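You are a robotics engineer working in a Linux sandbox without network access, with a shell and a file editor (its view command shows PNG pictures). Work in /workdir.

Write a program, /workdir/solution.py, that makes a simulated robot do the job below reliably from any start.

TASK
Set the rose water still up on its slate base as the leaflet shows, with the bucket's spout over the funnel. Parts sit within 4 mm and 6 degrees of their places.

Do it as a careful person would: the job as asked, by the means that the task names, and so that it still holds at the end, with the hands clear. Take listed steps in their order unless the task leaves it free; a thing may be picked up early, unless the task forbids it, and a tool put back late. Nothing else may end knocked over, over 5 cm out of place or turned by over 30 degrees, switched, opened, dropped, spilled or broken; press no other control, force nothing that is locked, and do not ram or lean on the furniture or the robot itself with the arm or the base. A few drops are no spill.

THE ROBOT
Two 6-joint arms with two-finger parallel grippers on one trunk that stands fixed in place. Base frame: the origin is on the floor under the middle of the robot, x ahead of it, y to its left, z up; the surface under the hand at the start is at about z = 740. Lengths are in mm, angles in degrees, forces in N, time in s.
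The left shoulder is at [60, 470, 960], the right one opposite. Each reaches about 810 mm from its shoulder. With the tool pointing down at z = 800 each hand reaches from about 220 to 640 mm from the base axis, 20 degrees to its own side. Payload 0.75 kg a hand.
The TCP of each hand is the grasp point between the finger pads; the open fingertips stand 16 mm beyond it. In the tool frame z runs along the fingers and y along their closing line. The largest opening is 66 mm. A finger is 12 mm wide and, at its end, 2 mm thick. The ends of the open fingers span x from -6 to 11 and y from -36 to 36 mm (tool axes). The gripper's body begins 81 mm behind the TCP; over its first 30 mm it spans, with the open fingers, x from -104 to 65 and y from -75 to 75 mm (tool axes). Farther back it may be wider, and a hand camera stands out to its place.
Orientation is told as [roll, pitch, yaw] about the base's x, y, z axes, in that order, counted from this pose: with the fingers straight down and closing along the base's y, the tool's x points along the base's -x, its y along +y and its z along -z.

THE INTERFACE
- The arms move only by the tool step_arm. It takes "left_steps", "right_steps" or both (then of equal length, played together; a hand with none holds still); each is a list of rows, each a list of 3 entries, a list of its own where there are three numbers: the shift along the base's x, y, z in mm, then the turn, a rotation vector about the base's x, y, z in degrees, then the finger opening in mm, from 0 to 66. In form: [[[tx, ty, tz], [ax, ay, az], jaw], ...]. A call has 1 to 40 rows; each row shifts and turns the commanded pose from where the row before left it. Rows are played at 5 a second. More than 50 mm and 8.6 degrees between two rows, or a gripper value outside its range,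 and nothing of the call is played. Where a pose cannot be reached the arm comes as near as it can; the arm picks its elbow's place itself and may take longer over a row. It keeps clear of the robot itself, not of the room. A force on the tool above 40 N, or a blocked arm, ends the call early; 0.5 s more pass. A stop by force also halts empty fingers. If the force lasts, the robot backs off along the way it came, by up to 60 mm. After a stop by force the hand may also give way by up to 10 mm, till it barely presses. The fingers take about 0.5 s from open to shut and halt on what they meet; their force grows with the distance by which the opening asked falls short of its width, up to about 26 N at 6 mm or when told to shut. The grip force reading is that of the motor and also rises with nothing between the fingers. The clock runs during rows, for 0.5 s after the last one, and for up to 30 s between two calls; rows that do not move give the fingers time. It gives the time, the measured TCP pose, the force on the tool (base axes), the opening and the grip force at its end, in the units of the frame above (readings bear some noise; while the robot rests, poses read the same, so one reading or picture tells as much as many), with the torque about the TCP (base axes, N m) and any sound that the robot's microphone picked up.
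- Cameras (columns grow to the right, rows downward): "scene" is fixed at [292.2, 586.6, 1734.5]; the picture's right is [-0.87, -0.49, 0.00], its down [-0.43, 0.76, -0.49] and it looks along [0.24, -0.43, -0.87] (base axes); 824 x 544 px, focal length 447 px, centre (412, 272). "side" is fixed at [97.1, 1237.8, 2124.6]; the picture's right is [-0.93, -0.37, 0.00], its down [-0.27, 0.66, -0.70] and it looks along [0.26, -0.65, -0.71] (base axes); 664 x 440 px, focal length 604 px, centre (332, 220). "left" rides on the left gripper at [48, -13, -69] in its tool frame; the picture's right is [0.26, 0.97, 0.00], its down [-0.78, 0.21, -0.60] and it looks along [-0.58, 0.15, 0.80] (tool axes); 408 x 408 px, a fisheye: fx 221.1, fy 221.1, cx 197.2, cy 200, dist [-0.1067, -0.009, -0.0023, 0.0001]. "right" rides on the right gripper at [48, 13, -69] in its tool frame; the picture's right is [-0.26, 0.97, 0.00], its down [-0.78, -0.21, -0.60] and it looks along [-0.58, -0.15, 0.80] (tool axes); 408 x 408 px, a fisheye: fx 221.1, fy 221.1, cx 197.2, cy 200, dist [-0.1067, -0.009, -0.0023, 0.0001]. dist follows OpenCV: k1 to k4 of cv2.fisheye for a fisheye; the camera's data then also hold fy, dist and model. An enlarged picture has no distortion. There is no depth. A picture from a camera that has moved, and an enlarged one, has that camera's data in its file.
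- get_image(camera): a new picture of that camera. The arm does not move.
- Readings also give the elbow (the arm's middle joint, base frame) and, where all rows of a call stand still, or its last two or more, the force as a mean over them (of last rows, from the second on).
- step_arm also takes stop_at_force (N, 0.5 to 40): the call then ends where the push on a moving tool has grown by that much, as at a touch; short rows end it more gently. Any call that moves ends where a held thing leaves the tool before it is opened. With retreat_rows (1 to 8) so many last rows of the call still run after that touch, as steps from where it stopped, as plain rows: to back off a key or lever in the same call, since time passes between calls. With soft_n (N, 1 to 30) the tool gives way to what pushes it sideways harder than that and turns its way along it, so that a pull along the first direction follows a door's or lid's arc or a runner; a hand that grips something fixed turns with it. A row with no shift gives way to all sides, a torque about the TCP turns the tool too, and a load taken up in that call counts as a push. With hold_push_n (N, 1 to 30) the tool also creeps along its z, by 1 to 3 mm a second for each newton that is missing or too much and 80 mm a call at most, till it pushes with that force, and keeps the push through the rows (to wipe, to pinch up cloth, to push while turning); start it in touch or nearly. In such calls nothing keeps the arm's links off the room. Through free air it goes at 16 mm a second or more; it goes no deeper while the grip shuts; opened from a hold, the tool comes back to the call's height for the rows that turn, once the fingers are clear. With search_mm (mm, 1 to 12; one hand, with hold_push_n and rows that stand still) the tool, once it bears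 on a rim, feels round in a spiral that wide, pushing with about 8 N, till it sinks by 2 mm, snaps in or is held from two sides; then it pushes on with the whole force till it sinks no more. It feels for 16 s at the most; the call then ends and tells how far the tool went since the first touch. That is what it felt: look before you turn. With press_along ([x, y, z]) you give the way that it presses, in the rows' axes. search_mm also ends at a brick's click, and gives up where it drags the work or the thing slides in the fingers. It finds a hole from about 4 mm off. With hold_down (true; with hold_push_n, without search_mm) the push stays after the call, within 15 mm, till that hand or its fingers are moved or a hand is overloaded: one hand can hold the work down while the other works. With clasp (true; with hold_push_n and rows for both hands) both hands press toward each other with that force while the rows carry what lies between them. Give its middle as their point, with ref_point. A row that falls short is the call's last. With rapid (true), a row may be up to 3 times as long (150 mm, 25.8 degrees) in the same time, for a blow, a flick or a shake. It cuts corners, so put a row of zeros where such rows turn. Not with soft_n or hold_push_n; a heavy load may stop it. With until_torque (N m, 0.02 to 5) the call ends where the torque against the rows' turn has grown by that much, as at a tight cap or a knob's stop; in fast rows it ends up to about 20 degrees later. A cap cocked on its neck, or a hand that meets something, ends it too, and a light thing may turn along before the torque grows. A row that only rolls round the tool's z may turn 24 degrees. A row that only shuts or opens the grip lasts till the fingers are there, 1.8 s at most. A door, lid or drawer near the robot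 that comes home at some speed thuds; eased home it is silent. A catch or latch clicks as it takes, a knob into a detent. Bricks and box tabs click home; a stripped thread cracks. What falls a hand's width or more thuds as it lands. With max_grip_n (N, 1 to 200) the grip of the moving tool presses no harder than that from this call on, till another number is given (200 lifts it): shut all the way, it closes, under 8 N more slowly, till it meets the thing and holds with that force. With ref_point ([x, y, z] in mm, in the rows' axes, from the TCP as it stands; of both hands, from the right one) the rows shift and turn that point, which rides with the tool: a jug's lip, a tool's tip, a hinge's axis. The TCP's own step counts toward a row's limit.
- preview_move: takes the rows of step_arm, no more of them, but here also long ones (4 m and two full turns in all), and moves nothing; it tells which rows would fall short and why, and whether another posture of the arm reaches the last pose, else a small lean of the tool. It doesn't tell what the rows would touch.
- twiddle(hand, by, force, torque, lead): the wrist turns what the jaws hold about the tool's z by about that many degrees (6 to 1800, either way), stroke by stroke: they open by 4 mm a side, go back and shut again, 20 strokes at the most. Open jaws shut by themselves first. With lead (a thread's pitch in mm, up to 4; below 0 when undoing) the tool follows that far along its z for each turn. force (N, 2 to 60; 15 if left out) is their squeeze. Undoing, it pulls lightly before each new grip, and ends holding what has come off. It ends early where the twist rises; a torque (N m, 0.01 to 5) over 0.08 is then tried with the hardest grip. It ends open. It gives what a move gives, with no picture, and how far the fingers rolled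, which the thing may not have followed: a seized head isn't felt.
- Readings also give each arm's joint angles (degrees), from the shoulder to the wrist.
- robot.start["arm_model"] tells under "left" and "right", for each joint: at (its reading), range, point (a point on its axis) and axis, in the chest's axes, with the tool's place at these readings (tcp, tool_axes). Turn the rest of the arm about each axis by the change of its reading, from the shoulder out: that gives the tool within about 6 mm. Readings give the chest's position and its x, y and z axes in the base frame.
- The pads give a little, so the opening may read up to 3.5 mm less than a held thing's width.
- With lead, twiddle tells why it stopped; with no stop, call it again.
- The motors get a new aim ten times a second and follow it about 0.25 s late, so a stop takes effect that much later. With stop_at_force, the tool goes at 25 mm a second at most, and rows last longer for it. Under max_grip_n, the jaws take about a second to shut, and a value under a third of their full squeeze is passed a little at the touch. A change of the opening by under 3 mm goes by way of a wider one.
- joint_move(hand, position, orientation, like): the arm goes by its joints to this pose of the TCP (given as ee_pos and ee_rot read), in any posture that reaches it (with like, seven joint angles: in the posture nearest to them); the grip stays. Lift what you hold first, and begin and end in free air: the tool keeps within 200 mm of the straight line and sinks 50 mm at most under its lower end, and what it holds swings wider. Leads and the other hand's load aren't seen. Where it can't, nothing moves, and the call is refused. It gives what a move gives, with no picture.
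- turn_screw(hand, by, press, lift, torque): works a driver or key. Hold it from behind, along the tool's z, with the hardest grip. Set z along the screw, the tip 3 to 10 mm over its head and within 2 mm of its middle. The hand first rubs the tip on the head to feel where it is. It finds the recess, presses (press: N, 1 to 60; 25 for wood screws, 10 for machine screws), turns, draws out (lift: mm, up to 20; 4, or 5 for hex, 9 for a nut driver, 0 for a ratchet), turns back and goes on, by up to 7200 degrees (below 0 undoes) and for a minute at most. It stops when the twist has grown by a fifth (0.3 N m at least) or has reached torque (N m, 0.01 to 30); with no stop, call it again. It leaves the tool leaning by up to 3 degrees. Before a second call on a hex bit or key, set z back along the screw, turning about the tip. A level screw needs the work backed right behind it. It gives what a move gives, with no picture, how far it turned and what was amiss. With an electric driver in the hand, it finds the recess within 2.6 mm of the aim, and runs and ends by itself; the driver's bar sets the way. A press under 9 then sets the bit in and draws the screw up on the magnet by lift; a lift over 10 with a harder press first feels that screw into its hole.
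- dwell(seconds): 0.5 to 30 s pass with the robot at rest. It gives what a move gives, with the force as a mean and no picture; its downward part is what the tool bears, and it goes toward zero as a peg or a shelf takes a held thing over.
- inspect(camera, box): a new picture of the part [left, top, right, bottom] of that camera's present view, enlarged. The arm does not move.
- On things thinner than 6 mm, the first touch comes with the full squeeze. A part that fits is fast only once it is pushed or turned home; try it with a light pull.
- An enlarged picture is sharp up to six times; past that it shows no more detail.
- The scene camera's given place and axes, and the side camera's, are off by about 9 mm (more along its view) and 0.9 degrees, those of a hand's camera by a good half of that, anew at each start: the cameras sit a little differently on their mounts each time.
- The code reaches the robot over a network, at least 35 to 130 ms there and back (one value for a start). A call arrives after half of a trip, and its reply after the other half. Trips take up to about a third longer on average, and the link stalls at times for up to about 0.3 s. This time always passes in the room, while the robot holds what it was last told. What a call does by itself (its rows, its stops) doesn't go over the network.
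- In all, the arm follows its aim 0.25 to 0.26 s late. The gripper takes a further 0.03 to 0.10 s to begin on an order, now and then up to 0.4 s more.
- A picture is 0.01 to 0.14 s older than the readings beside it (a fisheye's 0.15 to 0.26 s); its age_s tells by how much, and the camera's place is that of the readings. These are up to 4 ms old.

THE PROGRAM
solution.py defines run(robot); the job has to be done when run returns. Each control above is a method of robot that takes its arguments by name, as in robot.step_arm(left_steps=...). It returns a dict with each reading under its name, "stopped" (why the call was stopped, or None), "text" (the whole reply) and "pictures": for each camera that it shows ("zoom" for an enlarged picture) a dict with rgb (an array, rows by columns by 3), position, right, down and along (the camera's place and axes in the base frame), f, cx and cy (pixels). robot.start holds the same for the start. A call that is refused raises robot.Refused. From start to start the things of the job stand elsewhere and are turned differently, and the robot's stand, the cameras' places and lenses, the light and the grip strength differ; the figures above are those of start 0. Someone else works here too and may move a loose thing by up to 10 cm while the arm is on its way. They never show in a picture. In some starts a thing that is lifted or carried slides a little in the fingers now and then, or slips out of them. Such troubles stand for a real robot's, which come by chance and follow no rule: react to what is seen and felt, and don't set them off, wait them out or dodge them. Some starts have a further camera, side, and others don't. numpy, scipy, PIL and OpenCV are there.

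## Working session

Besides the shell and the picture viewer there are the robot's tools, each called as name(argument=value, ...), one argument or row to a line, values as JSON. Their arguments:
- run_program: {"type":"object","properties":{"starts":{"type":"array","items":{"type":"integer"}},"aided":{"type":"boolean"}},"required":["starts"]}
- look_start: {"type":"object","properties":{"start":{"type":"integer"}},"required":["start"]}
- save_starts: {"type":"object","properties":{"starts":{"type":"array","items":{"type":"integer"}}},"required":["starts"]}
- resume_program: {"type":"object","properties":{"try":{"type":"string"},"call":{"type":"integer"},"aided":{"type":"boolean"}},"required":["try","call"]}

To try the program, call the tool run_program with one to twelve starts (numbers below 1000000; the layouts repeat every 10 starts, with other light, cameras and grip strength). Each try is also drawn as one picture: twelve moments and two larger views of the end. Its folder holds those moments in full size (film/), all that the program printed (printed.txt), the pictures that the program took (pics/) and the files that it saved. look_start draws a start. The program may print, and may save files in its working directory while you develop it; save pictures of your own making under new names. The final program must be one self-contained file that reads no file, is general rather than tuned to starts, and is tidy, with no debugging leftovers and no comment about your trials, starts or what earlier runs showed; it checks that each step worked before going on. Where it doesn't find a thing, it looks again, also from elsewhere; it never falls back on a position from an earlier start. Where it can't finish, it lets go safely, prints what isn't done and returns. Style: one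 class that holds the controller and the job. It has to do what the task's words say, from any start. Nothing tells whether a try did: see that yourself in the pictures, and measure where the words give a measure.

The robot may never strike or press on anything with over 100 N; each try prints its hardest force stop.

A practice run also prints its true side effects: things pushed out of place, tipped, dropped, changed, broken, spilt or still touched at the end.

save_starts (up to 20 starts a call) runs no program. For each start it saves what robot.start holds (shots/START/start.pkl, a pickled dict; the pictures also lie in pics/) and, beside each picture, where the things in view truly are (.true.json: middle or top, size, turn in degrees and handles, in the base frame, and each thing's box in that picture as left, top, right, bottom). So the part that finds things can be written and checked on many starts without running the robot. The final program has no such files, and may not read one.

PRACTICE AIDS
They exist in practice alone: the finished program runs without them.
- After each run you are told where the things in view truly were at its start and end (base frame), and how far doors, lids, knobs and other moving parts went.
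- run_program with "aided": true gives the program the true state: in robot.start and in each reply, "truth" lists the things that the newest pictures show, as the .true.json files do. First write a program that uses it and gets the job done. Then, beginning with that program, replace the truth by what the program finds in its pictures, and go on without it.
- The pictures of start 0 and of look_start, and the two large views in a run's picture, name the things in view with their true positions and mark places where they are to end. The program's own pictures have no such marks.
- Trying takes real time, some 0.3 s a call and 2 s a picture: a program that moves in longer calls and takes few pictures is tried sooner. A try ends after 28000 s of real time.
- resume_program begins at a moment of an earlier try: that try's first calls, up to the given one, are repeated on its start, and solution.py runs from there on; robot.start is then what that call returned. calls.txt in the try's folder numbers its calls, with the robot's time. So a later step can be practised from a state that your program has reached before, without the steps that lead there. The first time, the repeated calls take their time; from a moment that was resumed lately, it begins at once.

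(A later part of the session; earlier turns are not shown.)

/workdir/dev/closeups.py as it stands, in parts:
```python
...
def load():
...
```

```bash
cd /workdir; cat dev/kin.py; cat dev/geo0.py; cat dev/fitprof.py; cat dev/closeups.py; cat dev/prof0.py
```

```text
import numpy as np, pickle, time
from scipy.spatial.transform import Rotation as Rot
D=np.pi/180
def Rx(a): c,s=np.cos(a),np.sin(a); return np.array([[1,0,0],[0,c,-s],[0,s,c]])
def Ry(a): c,s=np.cos(a),np.sin(a); return np.array([[c,0,s],[0,1,0],[-s,0,c]])
def Rz(a): c,s=np.cos(a),np.sin(a); return np.array([[c,-s,0],[s,c,0],[0,0,1]])
def T(R=np.eye(3),p=(0,0,0)):
    M=np.eye(4);M[:3,:3]=R;M[:3,3]=p;return M
DOWN=np.diag([-1.,1,-1])
SG={'left':-1,'right':1}
def fk(h,q):
    s=SG[h];q=np.asarray(q)*D
    M=T(Rz(s*q[0])@Ry(q[1]),(60,-s*470,960))@T(Ry(q[2]),(60,0,300))@T(Rz(s*q[3])@Ry(q[4])@Rz(s*q[5]),(0,0,300))@T(p=(0,0,199.7))
    return M
L1=np.hypot(60,300);A1=np.arctan2(60,300)
def ik(h,M,near):
    s=SG[h];w=M[:3,3]-199.7*M[:3,2]-[60,-s*470,960]
    az=np.arctan2(w[1],w[0]);r=np.hypot(w[0],w[1]);d=np.hypot(r,w[2])
    c=(d*d-L1*L1-300**2)/(2*L1*300)
    if abs(c)>1: return None
    b=np.arccos(c);a=np.arctan2(r,w[2])-np.arctan2(300*np.sin(b),L1+300*np.cos(b))
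    q1=a-A1;q2=b+A1
    W=(Rz(az)@Ry(q1+q2)).T@M[:3,:3]
    best=None
    for f in(1,):
        p=f*np.arccos(np.clip(W[2,2],-1,1));u=np.arctan2(f*W[1,2],f*W[0,2]);v=np.arctan2(f*W[2,1],-f*W[2,0])
        q=np.array([s*az,q1,q2,s*u,p,s*v])/D
        e=np.abs(q-near).sum()
        if best is None or e<best[0]:best=(e,q)
    return best[1]
def pose_of(r,h): return T(Rot.from_euler('xyz',r[h+'_ee_rot'],degrees=True).as_matrix()@DOWN,r[h+'_ee_pos'])
def q_of(r,h): return np.array(r[h+'_joint angles'])[[0,1,3,4,5,6]]
def tool(p,az=0,tilt=0,roll=0): return T(Rz(az*D)@Ry(-tilt*D)@DOWN@Rz(roll*D),p)
class Dev:
    def __init__(s,robot):
        s.r=robot;s.last=robot.start;s.cmd={h:pose_of(robot.start,h) for h in SG};s.jaw={h:66 for h in SG};s.log=[];s.t0=time.time()
        s.log.append(dict(kind='start',rep=robot.start,cmd={h:s.cmd[h].copy() for h in SG}))
    def rows(s,h,poses):
        out=[]
        for M in poses:
            C=s.cmd[h];out.append([(M[:3,3]-C[:3,3]).tolist(),(Rot.from_matrix(M[:3,:3]@C[:3,:3].T).as_rotvec()/D).tolist(),s.jaw[h]]);s.cmd[h]=M
        return out
    def play(s,h,poses,tag='',**k):
        for i in range(0,len(poses),40):
            t=time.time();s.last=s.r.step_arm(**{h+'_steps':s.rows(h,poses[i:i+40])},**k)
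            s.log.append(dict(kind='move',tag=tag,hand=h,n=len(poses[i:i+40]),rep=s.last,cmd={h:s.cmd[h].copy() for h in SG},wall=time.time()-t))
            if s.last['stopped']: print('STOP',s.last['stopped'])
        return s.last
    def line(s,h,M,step=30,deg=7,hold=1,**k):
        C=s.cmd[h];w=Rot.from_matrix(M[:3,:3]@C[:3,:3].T).as_rotvec();d=M[:3,3]-C[:3,3]
        n=max(1,int(np.ceil(max(np.linalg.norm(d)/step,np.linalg.norm(w)/D/deg))))
        return s.play(h,[T(Rot.from_rotvec(w*i/n).as_matrix()@C[:3,:3],C[:3,3]+d*i/n) for i in range(1,n+1)]+[M]*hold,**k)
    def joint(s,h,M,hold=1,**k):
        q0=ik(h,s.cmd[h],q_of(s.last,h));q1=ik(h,M,q0)
        if q1 is None: print('unreachable',M[:3,3]);return None
        n=1
        while True:
            P=[fk(h,q0+(q1-q0)*i/n) for i in range(n+1)]
            if all(np.linalg.norm(a[:3,3]-b[:3,3])<35 and Rot.from_matrix(a[:3,:3]@b[:3,:3].T).magnitude()<7.5*D for a,b in zip(P,P[1:])) and np.abs(q1-q0).max()/n<10:break
            n+=1
        return s.play(h,P[1:]+[P[-1]]*hold,**k)
    def pic(s,cam,box=None,tag=''):
        t=time.time()
        r=s.r.get_image(camera=cam) if box is None else s.r.inspect(camera=cam,box=[float(b) for b in box])
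        p=r['pictures'][cam if box is None else 'zoom']
        s.log.append(dict(kind='pic',tag=tag,cam=cam,box=box,pic=p,rep=s.last,truth=r.get('truth'),text=r['text'],cmd={h:s.cmd[h].copy() for h in SG},wall=time.time()-t))
        return p
    def save(s,name='log.pkl'):
        pickle.dump(s.log,open(name,'wb'))
        print('wall',time.time()-s.t0,'pic',np.mean([l['wall'] for l in s.log if l['kind']=='pic'] or [0]),'move',np.mean([l['wall'] for l in s.log if l['kind']=='move'] or [0]))
def cam_T(p): return T(np.array([p['right'],p['down'],p['along']]).T,p['position'])
def proj(p,X,C=None):
    C=cam_T(p) if C is None else C
    x=(np.asarray(X,float)-C[:3,3])@C[:3,:3]
    if p.get('model')=='fisheye':
        r=np.hypot(x[...,0],x[...,1])+1e-9;t=np.arctan2(r,x[...,2]);k=p['dist'];t2=t*t
        s=t*(1+t2*(k[0]+t2*(k[1]+t2*(k[2]+t2*k[3]))))/r
    else: s=1/x[...,2]
    return np.stack([p['f']*x[...,0]*s+p['cx'],p.get('fy',p['f'])*x[...,1]*s+p['cy']],-1)
def box_of(p,c,r,C=None):
    u=proj(p,np.array(c)+r*np.vstack([np.eye(3),-np.eye(3)]),C);H,W=p['rgb'].shape[:2]
    return [max(0,u[:,0].min()),max(0,u[:,1].min()),min(W,u[:,0].max()),min(H,u[:,1].max())]
import numpy as np, cv2
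from scipy.spatial import ConvexHull
def unit(v): return v/(np.linalg.norm(v,axis=-1,keepdims=True)+1e-12)
def skin(V,step=1.5,crease=28):
    """edgelets of a quad grid V[i,j], closed in j"""
    Vn=np.roll(V,-1,1)
    N=unit(np.cross(Vn[1:]-V[:-1],V[1:]-Vn[:-1])); N=-N*np.sign(np.sum(N*0+1,axis=-1,keepdims=True))*-1
    A=np.concatenate([V[:-1].reshape(-1,3),V[1:-1].reshape(-1,3)]);B=np.concatenate([V[1:].reshape(-1,3),Vn[1:-1].reshape(-1,3)])
    na=np.concatenate([N.reshape(-1,3),N[:-1].reshape(-1,3)]);nb=np.concatenate([np.roll(N,1,1).reshape(-1,3),N[1:].reshape(-1,3)])
    L=np.linalg.norm(B-A,axis=1);n=np.ceil(L/step).astype(int);i=np.repeat(np.arange(len(L)),n)
    f=(np.arange(len(i))-np.repeat(np.cumsum(n)-n,n)+.5)/n[i]
    return dict(p=A[i]+f[:,None]*(B-A)[i],t=unit(B-A)[i],na=na[i],nb=nb[i],crease=(np.sum(na*nb,1)<np.cos(np.radians(crease)))[i],len=(L/np.maximum(n,1))[i])
class Lathe:
    def __init__(s,prof,at=(0,0,0)):
        s.prof=P=np.array(prof,float);s.at=np.array(at,float)
        a=np.linspace(0,2*np.pi,72,endpoint=False)
        Q=P if P[0,0]==0 else np.vstack([P,P[:2]])
        s.E=skin(np.stack([Q[:,:1]*np.cos(a),Q[:,:1]*np.sin(a),Q[:,1:]+0*a],-1)+s.at)
        g=np.stack(np.meshgrid(np.arange(0,P[:,0].max()+3,.25),np.arange(P[:,1].min()-3,P[:,1].max()+3,.25),indexing='ij'),-1)
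        s.z0=P[:,1].min()-3
        d=np.full(g.shape[:2],1e9);ins=np.zeros(g.shape[:2],bool)
        for A,B in zip(P,np.roll(P,-1,0)):
            if A[0] or B[0]:
                t=np.clip((g-A)@(B-A)/((B-A)@(B-A)+1e-9),0,1);d=np.minimum(d,np.linalg.norm(g-A-t[...,None]*(B-A),axis=-1))
            if A[1]!=B[1]: ins^=((A[1]>g[...,1])!=(B[1]>g[...,1]))&(g[...,0]<A[0]+(g[...,1]-A[1])*(B[0]-A[0])/(B[1]-A[1]))
        s.tab=np.where(ins,-d,d)
    def sdf(s,x):
        x=x-s.at;r=np.hypot(x[...,0],x[...,1])*4;z=(x[...,2]-s.z0)*4
        i=np.clip(r,0,s.tab.shape[0]-1);j=np.clip(z,0,s.tab.shape[1]-1)
        return s.tab[(i+.5).astype(int),(j+.5).astype(int)]+np.hypot(r-i,z-j)/4
def contour(prims,c,length=110):
    E={k:np.concatenate([p.E[k] for p in prims]) for k in prims[0].E}
    E['prim']=np.concatenate([np.full(len(p.E['p']),i) for i,p in enumerate(prims)])
    v=c-E['p'];a=np.sum(v*E['na'],1);b=np.sum(v*E['nb'],1)
    sil=a*b<0;k=sil|(E['crease']&(a>0)&(b>0))
    E={n:x[k] for n,x in E.items()};E['sil']=sil[k]
    X=E['p'][:,None]+unit(v[k])[:,None]*np.arange(.8,length,.8)[:,None]
    ok=np.min([p.sdf(X).min(1) for p in prims],0)>-.25
    return {n:x[ok] for n,x in E.items()}
import sys;sys.path.insert(0,'/workdir/dev')
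from closeups import *
from geo0 import *
import importlib,prof0
def feat(p):
    if 'F' not in p:
        L=np.log(p['rgb'].astype('f4')+12);m=L.mean(2,keepdims=True)
        p['F']=cv2.GaussianBlur(np.concatenate([m,2*(L-m)],2),(0,0),.8)
    return p['F']
def lines(p,C,B,E,R):
    X=E['p']@B[:3,:3].T+B[:3,3];u=proj(p,X,C);t=unit(proj(p,X+.1*E['t']@B[:3,:3].T,C)-u);n=t[:,::-1]*[1,-1]
    s=np.arange(-R,R+.1,.5);F=feat(p);S=0
    for k in(-1.5,0,1.5):
        w=(u[:,None]+s[:,None]*n[:,None]+k*t[:,None]-.5).astype('f4');S=S+cv2.remap(F,w[...,0],w[...,1],cv2.INTER_LINEAR,borderMode=cv2.BORDER_REPLICATE)/3
    g=np.linalg.norm(S[:,2:]-S[:,:-2],axis=-1);s=s[1:-1]
    pk=(g[:,1:-1]>=g[:,2:])&(g[:,1:-1]>g[:,:-2]);off=.25*(g[:,2:]-g[:,:-2])/(2*g[:,1:-1]-g[:,2:]-g[:,:-2]+1e-9)
    g=g[:,1:-1];w=pk*g**2/(g**2+.04**2)*(g>.008)
    return X,u,n,s[1:-1]+np.clip(off,-.3,.3),w
def jac(p,C,X,n,dX): return np.sum((proj(p,X+.01*dX,C)-proj(p,X,C))*n,-1)*100
def meas(p,C,B,prims,sig,c0):
    E=contour(prims,np.linalg.inv(B)[:3]@C[:,3]);sc=p['f']/((B[:3,3]+c0@B[:3,:3].T-C[:3,3])@C[:3,2])
    X,u,n,s,w=lines(p,C,B,E,max(3,3*sig*sc))
    w=w*np.exp(-.5*(s/max(.6,sig*sc))**2);W=w.sum(1);r=(w*s).sum(1)/(W+1e-9)
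    H,Wd=p['rgb'].shape[:2]
    wt=W/(W+.15)*np.where(E['sil'],1,.4)*((u>2).all(1)&(u[:,0]<Wd-2)&(u[:,1]<H-2))*E['len']
    o=B[:3,:3]@c0+B[:3,3]
    J=np.stack([jac(p,C,X,n,e) for e in np.eye(3)]+[jac(p,C,X,n,np.cross(e,X-o)) for e in np.eye(3)],1)
    return E,X,n,r/sc,wt,J/sc,o,sc
def step(B,o,d): R=Rot.from_rotvec(d[3:]).as_matrix();return T(R,o+d[:3]-R@o)@B
def search(p,C,B,prims,c0,rng=22):
    best=None;F=feat(p);gx=cv2.Sobel(F,-1,1,0)/8;gy=cv2.Sobel(F,-1,0,1)/8
    o=B[:3,:3]@c0+B[:3,3];v=unit(o-C[:3,3]);ex=unit(np.cross(v,C[:3,1]));ey=np.cross(v,ex)
    E=contour(prims,np.linalg.inv(B)[:3]@C[:,3]);k=np.nonzero(E['sil'])[0];k=k[::max(1,len(k)//120)]
    X=E['p'][k]@B[:3,:3].T+B[:3,3];u=proj(p,X,C);t=unit(proj(p,X+.1*E['t'][k]@B[:3,:3].T,C)-u)
    sc=p['f']/((o-C[:3,3])@C[:3,2]);M=[]
    for a in np.arange(8)*np.pi/8:
        g=np.linalg.norm(gx*np.cos(a)+gy*np.sin(a),axis=2);h=np.linalg.norm(-gx*np.sin(a)+gy*np.cos(a),axis=2);g=np.maximum(g-h,0)
        M.append(cv2.GaussianBlur(cv2.dilate(g*g/(g*g+.02**2),np.ones((3,3))),(0,0),sc*.7))
    M=np.pad(np.array(M),((0,0),(1,1),(1,1)));b=np.round((np.arctan2(t[:,1],t[:,0])+np.pi/2)/(np.pi/8)).astype(int)%8
    g=np.arange(-rng,rng+.1,1.);G=np.stack(np.meshgrid(g,g),-1).reshape(-1,2)
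    for dz in(-10,-5,0,5,10):
        d=G[:,:1]*ex+G[:,1:]*ey+dz*v;w=proj(p,X+d[:,None],C).astype(int)+1
        S=M[b,np.clip(w[...,1],0,M.shape[1]-1),np.clip(w[...,0],0,M.shape[2]-1)].mean(1);i=S.argmax()
        if best is None or S[i]>best[0]:best=(S[i],d[i])
    return T(p=best[1])@B
def fit(p,C,B,prims,c0,sigs=(2,2,1.5,1,1,.7,.5,.5,.3,.3)):
    for sig in sigs:
        E,X,n,r,w,J,o,sc=meas(p,C,B,prims,sig,c0)
        B=step(B,o,np.linalg.solve((J.T*w)@J+np.diag([.01]*3+[3000]*3),(J.T*w)@r))
    return B
def overlay(p,C,B,prims,c0,half,n=380):
    o=B[:3,:3]@c0+B[:3,3];v=unit(o-C[:3,3]);x=unit(np.cross(v,B[:3,2]));y=np.cross(v,x);f=n/2/half*np.linalg.norm(o-C[:3,3])
    g=(np.arange(n)+.5-n/2)/f;u=proj(p,C[:3,3]+100*(v+g[None,:,None]*x+g[:,None,None]*y),C).astype('f4')-.5
    im=np.clip(255*(cv2.remap(p['rgb'][:,:,::-1],u[...,0],u[...,1],cv2.INTER_CUBIC)/255.)**.7*1.1,0,255).astype('u1')
    E=contour(prims,np.linalg.inv(B)[:3]@C[:,3]);X=E['p']@B[:3,:3].T+B[:3,3]-C[:3,3];w=np.stack([X@x,X@y],1)/(X@v)[:,None]*f+n/2
    for (a,b),s in zip(w.astype(int),E['sil']):
        if 0<=a<n and 0<=b<n:im[b,a]=(0,255,0) if s else(255,255,0)
    return im
def run(name,V,iters=8,show=3):
    prof=[np.array(x,float) for x in prof0.PROF[name]];prims=[Lathe(x) for x in prof];allp=np.vstack(prof)
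    c0=np.array([0,0,(allp[:,1].max()+allp[:,1].min())/2]);views=[]
    for k,(p,t,n,s) in V.items():
        if n!=name or t.get('tilt',0)>5 or k in('0:41','0:122','0:125','6:37','0:33'):continue
        c=np.array(t['centre'],float)
        if 'bucket' in n:c-=23*np.array([np.cos(t['yaw']*D),np.sin(t['yaw']*D),0])
        C=cam_T(p);B=fit(p,C,search(p,C,T(p=c-c0),prims,c0),prims,c0);views.append([k,p,C,B])
    P0=allp.copy();idx=np.cumsum([0]+[len(x) for x in prof])
    for it in range(iters):
        sig=[1.2,1,.8,.6,.5,.4,.3,.3,.25,.25][it];m=2*len(allp);H=np.zeros((m,m));g=np.zeros(m);q=[]
        for v in views:
            k,p,C,B=v;v[3]=B=fit(p,C,B,prims,c0,(sig,sig));E,X,n,r,w,J,o,sc=meas(p,C,B,prims,sig,c0);q.append(w.sum()/np.sum(np.where(E['sil'],1,.4)*E['len']))
            if q[-1]<.33:continue
            rz=np.stack([np.hypot(*E['p'][:,:2].T),E['p'][:,2]],1);A=allp;nx=np.concatenate([np.roll(np.arange(a,b),-1) for a,b in zip(idx,idx[1:])]);d=A[nx]-A
            lam=np.clip(np.sum((rz[:,None]-A)*d,-1)/(np.sum(d*d,1)+1e-9),0,1);s=np.linalg.norm(rz[:,None]-A-lam[...,None]*d,axis=-1).argmin(1);i=np.arange(len(s));lam=lam[i,s]
            jr=jac(p,C,X,n,unit(E['p']*[1,1,0])@B[:3,:3].T)/sc;jz=jac(p,C,X,n,B[:3,2])/sc
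            K=np.zeros((len(s),len(A),2));K[i,s]+=(1-lam)[:,None]*np.stack([jr,jz],1);K[i,nx[s]]+=lam[:,None]*np.stack([jr,jz],1);K=K.reshape(len(s),-1)
            Hi=np.linalg.inv((J.T*w)@J+np.diag([.01]*3+[3000]*3));Z=(K.T*w)@J
            H+=(K.T*w)@K-Z@Hi@Z.T;g+=(K.T*w)@r-Z@Hi@((J.T*w)@r)
        x=allp.ravel();x0=P0.ravel();lam=np.full(m,.3);lam[0::2][P0[:,0]==0]=1e6;lam[1::2][(P0[:,1]==P0[:,1].min())|(P0[:,1]==P0[:,1].max())]=1e6
        if not FREE:lam[0::2][P0[:,0]==P0[:,0].max()]=1e6
        H+=np.diag(lam);g+=lam*(x0-x)
        for a,b in zip(range(len(P0)),nx):
            for c in(0,1):
                if P0[a,c]==P0[b,c]:
                    e=np.zeros(m);e[2*a+c]=1;e[2*b+c]=-1;H+=1e5*np.outer(e,e);g-=1e5*e*(e@x)
        allp=(x+1.3*np.linalg.solve(H+np.eye(m)*.5,g)).reshape(-1,2);allp[P0[:,0]==0,0]=0
        for c in (0,1):
            for a,b in zip(range(len(P0)),nx):
                if P0[a,c]==P0[b,c]:allp[b,c]=allp[a,c]
        prof=[allp[a:b] for a,b in zip(idx,idx[1:])];prims=[Lathe(x) for x in prof]
    if iters:
        print(repr(name)+':',[[tuple(float(round(c,1)) for c in r) for r in x] for x in prof],',#',' '.join('%s=%.2f'%(v[0],a) for v,a in zip(views,q)))
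    el=lambda v:unit(v[2][:3,3]-v[3][:3,3])[2]
    views=sorted([v for v,a in zip(views,q) if a>.33] if iters else views,key=el)
    half=max(allp[:,0].max()*1.15,np.ptp(allp[:,1])*.62)+3
    out=[]
    for v in [views[0],views[-1]][:show]:
        im=overlay(*v[1:],prims,c0,half);cv2.putText(im,v[0],(2,12),0,.45,(0,255,0));out.append(im)
    return out
FREE=False
if __name__=='__main__':
    V=load();ims=[]
    names=[n for n in prof0.PROF if any(a in n for a in sys.argv[1:])]
    for n in names:ims+=run(n,V,10)
    while len(ims)%4:ims.append(ims[0]*0)
    cv2.imwrite('/workdir/view/a.png',np.vstack([np.hstack(ims[i:i+4]) for i in range(0,len(ims),4)]))
import sys;sys.path.insert(0,'/workdir/dev')
from kin import *
import cv2,glob,json
def load():
    V={}
    for s in (3,6,9):
        L=pickle.load(open(f'/workdir/runs/006_start{s}/log.pkl','rb'))
        for i,l in enumerate(L):
            if l['kind']=='pic' and 'thing' in l: V[f'{s}:{i}']=(l['pic'],l['thing'],l['tag'],s)
    L=pickle.load(open(f'/workdir/runs/005_start0/log.pkl','rb'))
    for i,l in enumerate(L):
        if l['kind']=='pic' and 'thing' in l and (i<45 or l['cam']=='scene'): V[f'0:{i}']=(l['pic'],l['thing'],l['tag'],0)
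    for s,names in ((1,{7:'copper pot',12:'copper pot',17:'spirit burner',22:'spirit burner',27:'rose petal basket',32:'rose petal basket',37:'sieve plate',42:'sieve plate'}),(2,{7:'sieve plate',22:'onion dome',17:'onion dome',27:'copper pot',32:'copper pot',37:'brass wick holder',42:'brass wick holder'}),(7,{6:'sieve plate',16:'copper pot',21:'copper pot'})):
        th={t['name']:t for f in glob.glob(f'/workdir/shots/{s}/pics/*.true.json') for t in json.load(open(f))['things']}
        for i,n in names.items():
            p=json.load(open(f'/workdir/runs/005_start{s}/pics/{i:03d}_zoom.json'));p['rgb']=cv2.imread(f'/workdir/runs/005_start{s}/pics/{i:03d}_zoom.png')[:,:,::-1].copy()
            V[f'{s}:{i}']=(p,th[n],n,s)
    return V
def rect(p,C,c,up,half,n=470):
    v=c-C[:3,3];x=np.cross(v,up);x/=np.linalg.norm(x)
    g=np.linspace(-half,half,n);X=c+g[None,:,None]*x-g[:,None,None]*up
    u=proj(p,X,C).astype('f4')
    im=cv2.remap(p['rgb'][:,:,::-1],u[...,0]-.5,u[...,1]-.5,cv2.INTER_CUBIC)
    return np.clip(255*(im/255.)**.7*1.1,0,255).astype('u1')
if __name__=='__main__':
    V=load();ims=[]
    print({k:v[2][-6:] for k,v in V.items() if k[0]=='0'})
    for k in ['6:21','0:9','6:33','7:16','1:37','9:21','9:29','6:13','9:79','9:55','9:46','9:71','6:50','3:102','2:22','3:46']:
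        p,t,n,s=V[k];c=np.array(t['centre'],float)
        if k=='3:102':c=np.array([733,-263,764.]);half=90
        else:half=max(t['size'])*.55+16
        im=rect(p,cam_T(p),c,np.array([0,0,1.]),half)
        for g in range(-80,81,10):
            a=int((g+half)/(2*half)*469);cv2.line(im,(a,0),(a,6),(0,255,0));cv2.line(im,(0,a),(6,a),(0,255,0))
        v=cam_T(p)[:3,3]-c
        cv2.putText(im,f'{k} el{np.degrees(np.arcsin(v[2]/np.linalg.norm(v))):.0f}',(10,22),0,.5,(0,255,0));ims.append(im)
    cv2.imwrite('/workdir/view/a.png',np.vstack([np.hstack(ims[i:i+4]) for i in range(0,16,4)]))
PROF={
'spirit burner':[[(0,0),(17.5,0),(19,1.5),(19,19),(15,24),(6.8,24),(5.8,23),(5.8,13),(0,13)]],
'brass wick holder':[[(0,0),(4,0),(5,1.5),(5,10),(8,10),(8,21),(7,22),(3,22),(3,25.5),(2,27),(0,27)]],
'black pot stand':[[(23.5,0),(28,0),(29,1),(29,10),(23.5,10)],[(23.5,44),(29,44),(29,56),(24.5,56),(23.5,55)]],
'copper pot':[[(0,0),(21,0),(22.5,1.5),(22.5,10),(26,10),(36,17),(42,26),(44,37),(42,48),(35,57),(26,62),(26,78),(24,78),(24,66),(20,66),(20,60),(0,30)]],
'sieve plate':[[(0,0),(22,0),(23,1),(23,3),(2.6,3),(2.6,15),(5.5,15),(5.5,26),(4.5,27),(0,27)]],
'copper column':[[(0,0),(21.5,0),(23,1.5),(23,10),(26,10),(26.6,12),(26,14),(26,66),(26.6,68),(26,70),(26,72),(24,72),(24,40),(0,40)]],
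'rose petal basket':[[(0,0),(21,0),(22.5,1.5),(22.5,28),(3,28),(3,46),(6,46),(6,57),(5,58),(0,58)]],
'onion dome':[[(0,0),(21.5,0),(23,1.5),(23,10),(26,10),(28.3,16),(29,23),(27,33),(19,43),(8.5,50),(8.5,62),(6.5,62),(5.7,61),(5.7,52),(0,52)]],
'rose water bottle':[[(0,0),(20.5,0),(22,1.5),(22,64),(19,72),(8.5,78),(8.5,92),(6,92),(6,70),(0,70)]],
'drip funnel':[[(0,0),(4,0),(5,1.5),(5,16),(22,34),(22,43),(20,43),(20,35),(3,17),(0,17)]],
'wooden pillar':[[(0,0),(19,0),(21,2),(21,24),(15,36),(15,112),(26,124),(26,136),(21,136),(20,135),(20,127),(0,127)]],
'cooling bucket':[[(0,0),(17.5,0),(19,1.5),(19,8),(29,8),(29,78),(29.6,80),(29,83),(27,83),(27,11),(0,11)]],
'cooling coil':[[(0,0),(24.5,0),(25.5,1),(25.5,3),(25.3,4),(25.3,57),(22,61),(18.5,57),(18.5,4),(0,4)],[(0,68),(4,68),(8.5,75),(8.5,93),(6.5,93),(5.7,92),(5.7,82),(0,82)]],
'ring0':[[(30.3,20),(34,20),(34,29),(31.3,29),(30.3,28)],[(20,20),(23.5,20),(23.5,26),(21,26),(20,25)]],
'ring1':[[(22,20),(26,20),(26,34),(23,34),(22,33)]],
'ring2':[[(23,20),(27,20),(27,29),(24,29),(23,28)]],
}
PROF.update({
'spirit burner':[[(0,0),(17.5,0),(19,2),(19,20),(15,24),(7,24),(6,22.8),(6,11),(0,11)]],
'brass wick holder':[[(0,0),(4,0),(5.1,2),(5.1,11),(8,11),(8,22),(7,23),(3.4,23),(3.4,25.3),(2.6,27),(0,27)]],
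'copper pot':[[(0,0),(20,0),(21.4,2),(21.4,10),(27,10),(40,18),(44,33),(42,46.5),(33.3,56.6),(26,62.2),(26,78),(24.2,78),(24.2,63),(20.2,63),(20.2,59),(0,30)]],
'sieve plate':[[(0,0),(21.7,0),(22.8,1.2),(22.8,3),(2.8,3),(2.8,16),(5.8,16),(5.8,26),(4.8,27),(0,27)]],
'copper column':[[(0,0),(21,0),(22.5,2),(22.5,11.5),(26,11.5),(26,13),(26.6,13.5),(26.6,15.5),(26,16),(26,66.5),(26.6,67),(26.6,69),(26,69.5),(26,72),(24.2,72),(24.2,30),(20.5,30),(20.5,1),(0,1)]],
'onion dome':[[(0,0),(21,0),(22.5,2),(22.5,11.5),(25.8,11.5),(28.3,18),(29,26.4),(25.6,36),(18.5,42.5),(8.7,50.3),(8.7,62),(7,62),(6,60.4),(6,50),(0,50)]],
})
```

View /workdir/start0/pics/000_scene.png

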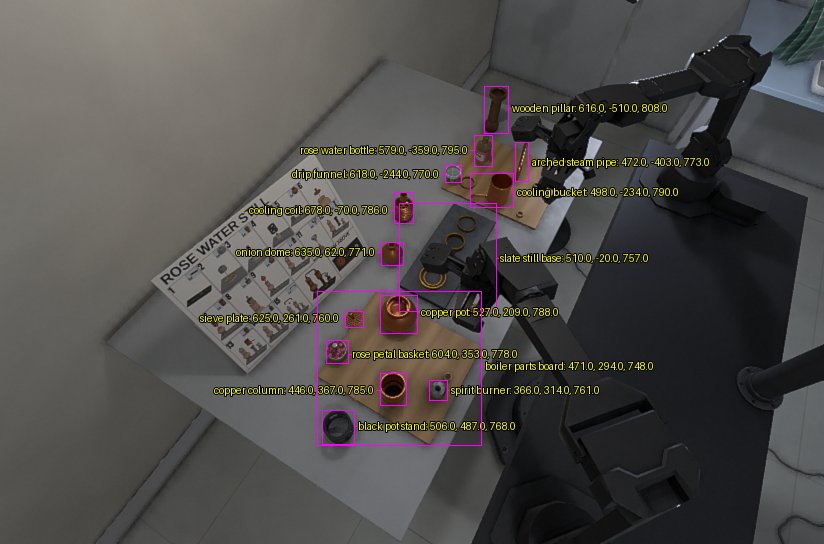

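View /workdir/view/b.png

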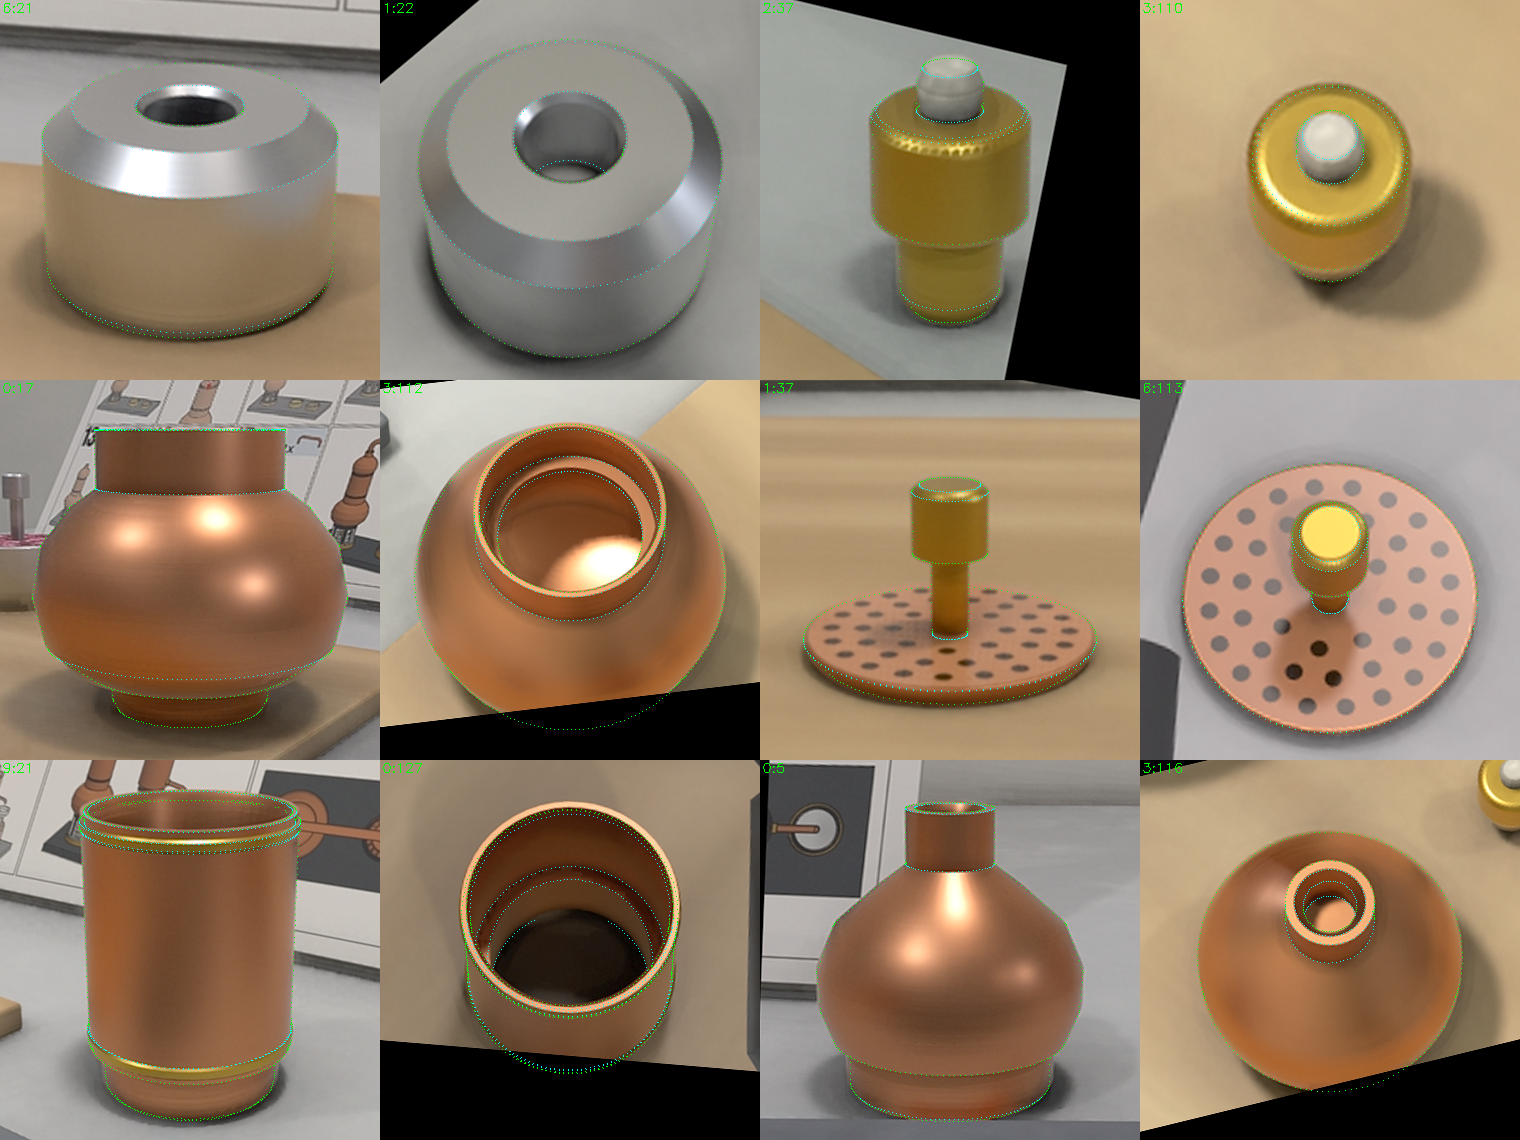

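```bash
cd /workdir; cat dev/exp3.py; cat dev/exp1.py; python3 - <<'E'
import json,glob
for f in sorted(glob.glob('shots/0/pics/*.true.json'))[:1]:
    d=json.load(open(f)); print(f,d.keys())
    for t in d['things']: print(t)
E
```

```text
import os,json,glob
def run(robot):
    st=int(os.getcwd().split('start')[-1])
    d=Dev(robot); rng=np.random.default_rng(0)
    sc=robot.start['pictures']['scene']
    if st==20:
        h='left'
        d.joint('right',tool([300,-450,1050],0,0,0))
        for M in [tool([500,60,900],-43,25,0),tool([400,330,900],-22,0,20)]:
            d.joint(h,M,tag='big'); q0=ik(h,M,q_of(d.last,h))
            x=0
            d.pic(h,tag='tri')
            for i,dd in enumerate([.5]*4+[-.2]*14+[.2]*14+[-.1]*18):
                x+=dd
                d.play(h,[fk(h,q0+x*np.array([1,1,-1,1,1,1]))],tag='tri')
                if i%3==2:d.pic(h,tag='tri')
            for i in range(3):
                d.last=robot.dwell(seconds=3);d.log.append(dict(kind='move',tag='tri',hand=h,n=0,rep=d.last,cmd={h:d.cmd[h].copy() for h in SG},wall=0))
        return d.save()
    if st==10:
        # left gripper seen from the right hand's camera and the scene camera
        R0=robot.start['pictures']['right'];mount=np.linalg.inv(pose_of(robot.start,'right'))@cam_T(R0)
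        d.joint('right',tool([440,-90,1000],90,52,0))
        for roll in (-45,0,45,90,135):
          for jaw in ((66,20) if roll in(45,-45,135) else (66,)):
            d.jaw['left']=jaw
            d.joint('left',tool([440,130,960],-42,0,roll),hold=4)
            p=d.pic('right');c=d.cmd['left'][:3,3]+[0,0,70]
            d.pic('right',box_of(p,c,130),tag='grip')
            d.pic('right',box_of(p,c-[0,0,50],60),tag='grip')
            d.pic('scene',box_of(sc,c,130),tag='grip')
        for jaw in (66,55,45,30,15,0):
            d.jaw['left']=jaw;d.line('left',d.cmd['left'],hold=4);d.pic('left',tag='jaw');d.pic('left',[100,70,310,280],tag='jaw')
        return d.save()
    things={};skip=['sieve plate','copper pot','brass wick holder']
    for f in glob.glob(f'/workdir/shots/{st%10}/pics/*.true.json'):
        for t in json.load(open(f))['things']:things[t['name']]=t
    sl=things.pop('slate still base');u=np.array([np.cos(sl['yaw']*D),np.sin(sl['yaw']*D),0])
    for k,x in enumerate((-90,32,102)):things[f'ring{k}']=dict(centre=(np.array(sl['centre'])+u*x+[0,0,8]).tolist(),size=[70,70,20],foot_top_z=[760,775])
    G=np.array([[x,y,z] for x in(-104,-50,0,65) for y in(-75,0,75) for z in(-81,-140)]+[[0,y,z] for y in(-40,0,40) for z in(16,-30)]+[[60,0,-55]]+[[x,y,z] for x in(-40,40) for y in(-40,40) for z in(-200,)],float)
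    home={'left':tool([250,620,1080],40),'right':tool([250,-620,1080],-40)}
    for h in SG:d.joint(h,home[h])
    for h in SG:
        mount=np.linalg.inv(pose_of(robot.start,h))@cam_T(robot.start['pictures'][h]);p0=robot.start['pictures'][h]
        for n,t in sorted(things.items(),key=lambda k:k[1]['centre'][1]):
            c=np.array(t['centre'],float)
            if 'board' in n or (c[1]>0)!=(h=='left') or n in skip:continue
            rad=max(t['size'])*0.62
            for el in (8,55):
                best=None
                for k in range(1500):
                    M=tool([0,0,0],rng.uniform(-100,100),rng.uniform(-30,85),rng.uniform(-60,60))
                    C=M@mount;dist=rng.uniform(120+rad*.8,200+rad)
                    v=C[:3,:3]@np.array([rng.uniform(-.1,.1),rng.uniform(-.45,-.2),1]);v/=np.linalg.norm(v)
                    M[:3,3]=c-v*dist-C[:3,3]
                    q=ik(h,M,np.array([30,10,90,0,60,0]))
                    if q is None or not(25<q[2]<150 and 25<q[4]<115 and q[1]<65 and abs(q[3])<70 and abs(q[5])<160):continue
                    P=G@M[:3,:3].T+M[:3,3]
                    if P[:,2].min()<785 or P[:,0].max()>690 or P[:,0].min()<170:continue
                    if any(((np.hypot(*(P[:,:2]-u['centre'][:2]).T)<min(max(u['size'])/2,70)+40)&(P[:,2]<u['foot_top_z'][1]+35)).any() for u in things.values()):continue
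                    e=abs(np.degrees(np.arcsin(-v[2]))-el)+dist*.1
                    if best is None or e<best[0]:best=(e,M)
                if best is None:continue
                M=best[1];up=M.copy();up[2,3]=max(M[2,3],960)
                qq=ik(h,up,np.zeros(6))
                if qq is None or qq[4]<15:continue
                d.joint(h,up,hold=0);d.line(h,M,hold=2)
                C=pose_of(d.last,h)@mount
                d.pic(h,box_of(p0,c,rad+20,C),tag=n);d.log[-1]['thing']=t
                d.line(h,up,hold=0)
        d.joint(h,home[h])
    for n,t in things.items():
        if 'board' in n:continue
        d.pic('scene',box_of(sc,t['centre'],max(t['size'])*.55+15),tag=n);d.log[-1]['thing']=t
    d.save()
def run(robot):
    import os; print(os.getcwd(), os.path.exists('/workdir/dev/kin.py'), os.cpu_count())
    d=Dev(robot); rng=np.random.default_rng(0)
    for h in SG:
        s=-SG[h]
        o='left' if h=='right' else 'right'
        d.joint(o,tool([300,-s*450,1050],0,0,0))
        for i in range(22):
            while True:
                p=np.array([rng.uniform(330,560),s*rng.uniform(-20,330),rng.uniform(900,1020)])
                az=np.degrees(np.arctan2(p[1]-s*470,p[0]-60))+rng.uniform(-25,25)
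                M=tool(p,az,rng.uniform(-5,45),rng.uniform(-150,150) if i%2 else rng.uniform(-30,30))
                q=ik(h,M,np.array([30,10,90,0,60,0]))
                c=M@np.array([48,0,-69,1]); a=M[:3,:3]@[-.58,0,.8]
                t=np.array([510,s*80,750])-c[:3]
                if q is not None and q[2]>35 and q[4]>20 and abs(q[5])<165 and a@t/np.linalg.norm(t)>0.85: break
            d.joint(h,M,tag='big'); d.pic(h,tag='cal')
        # small steps
        d.joint(h,tool([480,s*60,900],-s*44,25,0),tag='big'); d.pic(h,tag='small')
        for ax in range(3):
            for dd in [1]*6+[-1]*10+[1]*4:
                M=d.cmd[h].copy();M[ax,3]+=dd;d.line(h,M,hold=0,tag='small')
            d.pic(h,tag='small')
    d.pic('scene');d.pic('scene',[300,130,600,330]);d.pic('scene',[230,260,530,460])
    d.save()
shots/0/pics/000_left.true.json dict_keys(['time_s', 'things'])
{'name': 'slate still base', 'centre': [510.0, -20.0, 757.0], 'size': [300.0, 130.0, 34.0], 'yaw': -90.0, 'tilt': 0, 'foot_top_z': [740.0, 774.0], 'box': [2, 81, 141, 203]}
{'name': 'spirit burner', 'centre': [366.0, 314.0, 761.0], 'size': [38.0, 38.0, 24.0], 'yaw': 114.0, 'tilt': 0, 'foot_top_z': [749.0, 773.0], 'box': [255, 108, 286, 139]}
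{'name': 'brass wick holder', 'centre': [391.0, 88.0, 753.0], 'size': [16.0, 16.0, 27.0], 'yaw': 150.0, 'tilt': 0, 'foot_top_z': [740.0, 767.0], 'box': [105, 92, 120, 105]}
{'name': 'black pot stand', 'centre': [506.0, 487.0, 768.0], 'size': [58.0, 58.0, 56.0], 'yaw': 179.0, 'tilt': 0, 'foot_top_z': [740.0, 796.0]}
{'name': 'copper pot', 'centre': [527.0, 209.0, 788.0], 'size': [88.0, 88.0, 78.0], 'yaw': -71.0, 'tilt': 0, 'foot_top_z': [749.0, 827.0], 'box': [143, 175, 197, 235]}
{'name': 'sieve plate', 'centre': [625.0, 261.0, 760.0], 'size': [46.0, 46.0, 27.0], 'yaw': -4.0, 'tilt': 19, 'foot_top_z': [739.0, 781.0], 'box': [177, 228, 199, 246]}
{'name': 'copper column', 'centre': [446.0, 367.0, 785.0], 'size': [53.0, 53.0, 72.0], 'yaw': -76.0, 'tilt': 0, 'foot_top_z': [749.0, 821.0], 'box': [263, 162, 305, 193]}
{'name': 'rose petal basket', 'centre': [604.0, 353.0, 778.0], 'size': [45.0, 45.0, 58.0], 'yaw': 134.0, 'tilt': 0, 'foot_top_z': [749.0, 807.0], 'box': [221, 229, 247, 261]}
{'name': 'onion dome', 'centre': [635.0, 62.0, 771.0], 'size': [58.0, 58.0, 62.0], 'yaw': -4.0, 'tilt': 0, 'foot_top_z': [740.0, 802.0]}
{'name': 'rose water bottle', 'centre': [579.0, -359.0, 795.0], 'size': [44.0, 44.0, 92.0], 'yaw': 155.0, 'tilt': 0, 'foot_top_z': [749.0, 841.0], 'box': [-13, 156, -6, 173]}
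{'name': 'drip funnel', 'centre': [618.0, -244.0, 770.0], 'size': [44.0, 44.0, 43.0], 'yaw': -120.0, 'tilt': 0, 'foot_top_z': [749.0, 792.0]}
{'name': 'wooden pillar', 'centre': [616.0, -510.0, 808.0], 'size': [52.0, 52.0, 136.0], 'yaw': -138.0, 'tilt': 0, 'foot_top_z': [740.0, 876.0]}
{'name': 'cooling bucket', 'centre': [498.0, -234.0, 790.0], 'size': [105.0, 59.0, 83.0], 'yaw': 25.0, 'tilt': 0, 'foot_top_z': [749.0, 832.0], 'box': [-12, 112, 17, 169]}
{'name': 'cooling coil', 'centre': [678.0, -70.0, 786.0], 'size': [51.0, 51.0, 93.0], 'yaw': 141.0, 'tilt': 0, 'foot_top_z': [740.0, 833.0], 'box': [30, 221, 55, 247]}
{'name': 'arched steam pipe', 'centre': [472.0, -403.0, 773.0], 'size': [134.0, 12.0, 47.0], 'yaw': 102.0, 'tilt': 0, 'foot_top_z': [749.0, 796.0]}
{'name': 'boiler parts board', 'centre': [471.0, 294.0, 748.0], 'size': [250.0, 290.0, 17.0], 'yaw': -90.0, 'tilt': 0, 'foot_top_z': [740.0, 757.0], 'box': [142, 68, 332, 244]}
```

```bash
cd /workdir; export OMP_NUM_THREADS=1; cat > dev/v1.py <<'E'
import sys;sys.path.insert(0,'/workdir/dev')
from closeups import *
V=load()
print({k:v[2] for k,v in V.items() if any(a in v[2] for a in('ring','pipe','bucket','stand'))})
ims=[]
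for k,(p,t,n,s) in V.items():
    if any(a in n for a in('ring','pipe')) and p['rgb'].shape[0]==408:
        im=p['rgb'][:,:,::-1].copy();cv2.putText(im,k+n[-5:],(3,14),0,.5,(0,255,0));ims.append(cv2.resize(im,(300,300),interpolation=cv2.INTER_AREA))
while len(ims)%5:ims.append(ims[0]*0)
cv2.imwrite('view/a.png',np.vstack([np.hstack(ims[i:i+5]) for i in range(0,len(ims),5)]))
L=pickle.load(open('runs/006_start10/log.pkl','rb'))
G=[l for l in L if l['kind']=='pic' and l['tag']=='grip']
print(len(G))
ims=[G[i]['pic']['rgb'][:,:,::-1] for i in (0,1,6,7,9,10,15,16,18,19)]
J=[l for l in L if l['kind']=='pic' and l['tag']=='jaw']
ims+=[J[i]['pic']['rgb'][:,:,::-1] for i in (0,7)]
ims=[np.clip(255*(i/255.)**.55,0,255).astype('u1') for i in ims]
cv2.imwrite('view/b.png',np.vstack([np.hstack(ims[i:i+4]) for i in range(0,12,4)]))
E
python3 dev/v1.py
```

```text
{'3:21': 'black pot stand', '3:25': 'black pot stand', '3:46': 'cooling bucket', '3:50': 'cooling bucket', '3:70': 'arched steam pipe', '3:74': 'arched steam pipe', '3:86': 'ring2', '3:90': 'ring2', '3:102': 'ring1', '3:106': 'ring0', '3:111': 'black pot stand', '3:120': 'cooling bucket', '3:122': 'arched steam pipe', '3:123': 'ring0', '3:124': 'ring1', '3:125': 'ring2', '6:33': 'black pot stand', '6:37': 'black pot stand', '6:58': 'arched steam pipe', '6:62': 'arched steam pipe', '6:74': 'cooling bucket', '6:78': 'cooling bucket', '6:90': 'ring0', '6:94': 'ring1', '6:98': 'ring1', '6:102': 'ring2', '6:106': 'ring2', '6:111': 'black pot stand', '6:120': 'cooling bucket', '6:122': 'arched steam pipe', '6:123': 'ring0', '6:124': 'ring1', '6:125': 'ring2', '9:5': 'ring0', '9:9': 'ring0', '9:37': 'black pot stand', '9:41': 'black pot stand', '9:63': 'arched steam pipe', '9:67': 'arched steam pipe', '9:71': 'cooling bucket', '9:75':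 'cooling bucket', '9:95': 'ring2', '9:99': 'ring2', '9:103': 'ring1', '9:107': 'ring1', '9:112': 'black pot stand', '9:121': 'cooling bucket', '9:123': 'arched steam pipe', '9:124': 'ring0', '9:125': 'ring1', '9:126': 'ring2', '0:124': 'black pot stand', '0:133': 'cooling bucket', '0:135': 'arched steam pipe'}
24
```

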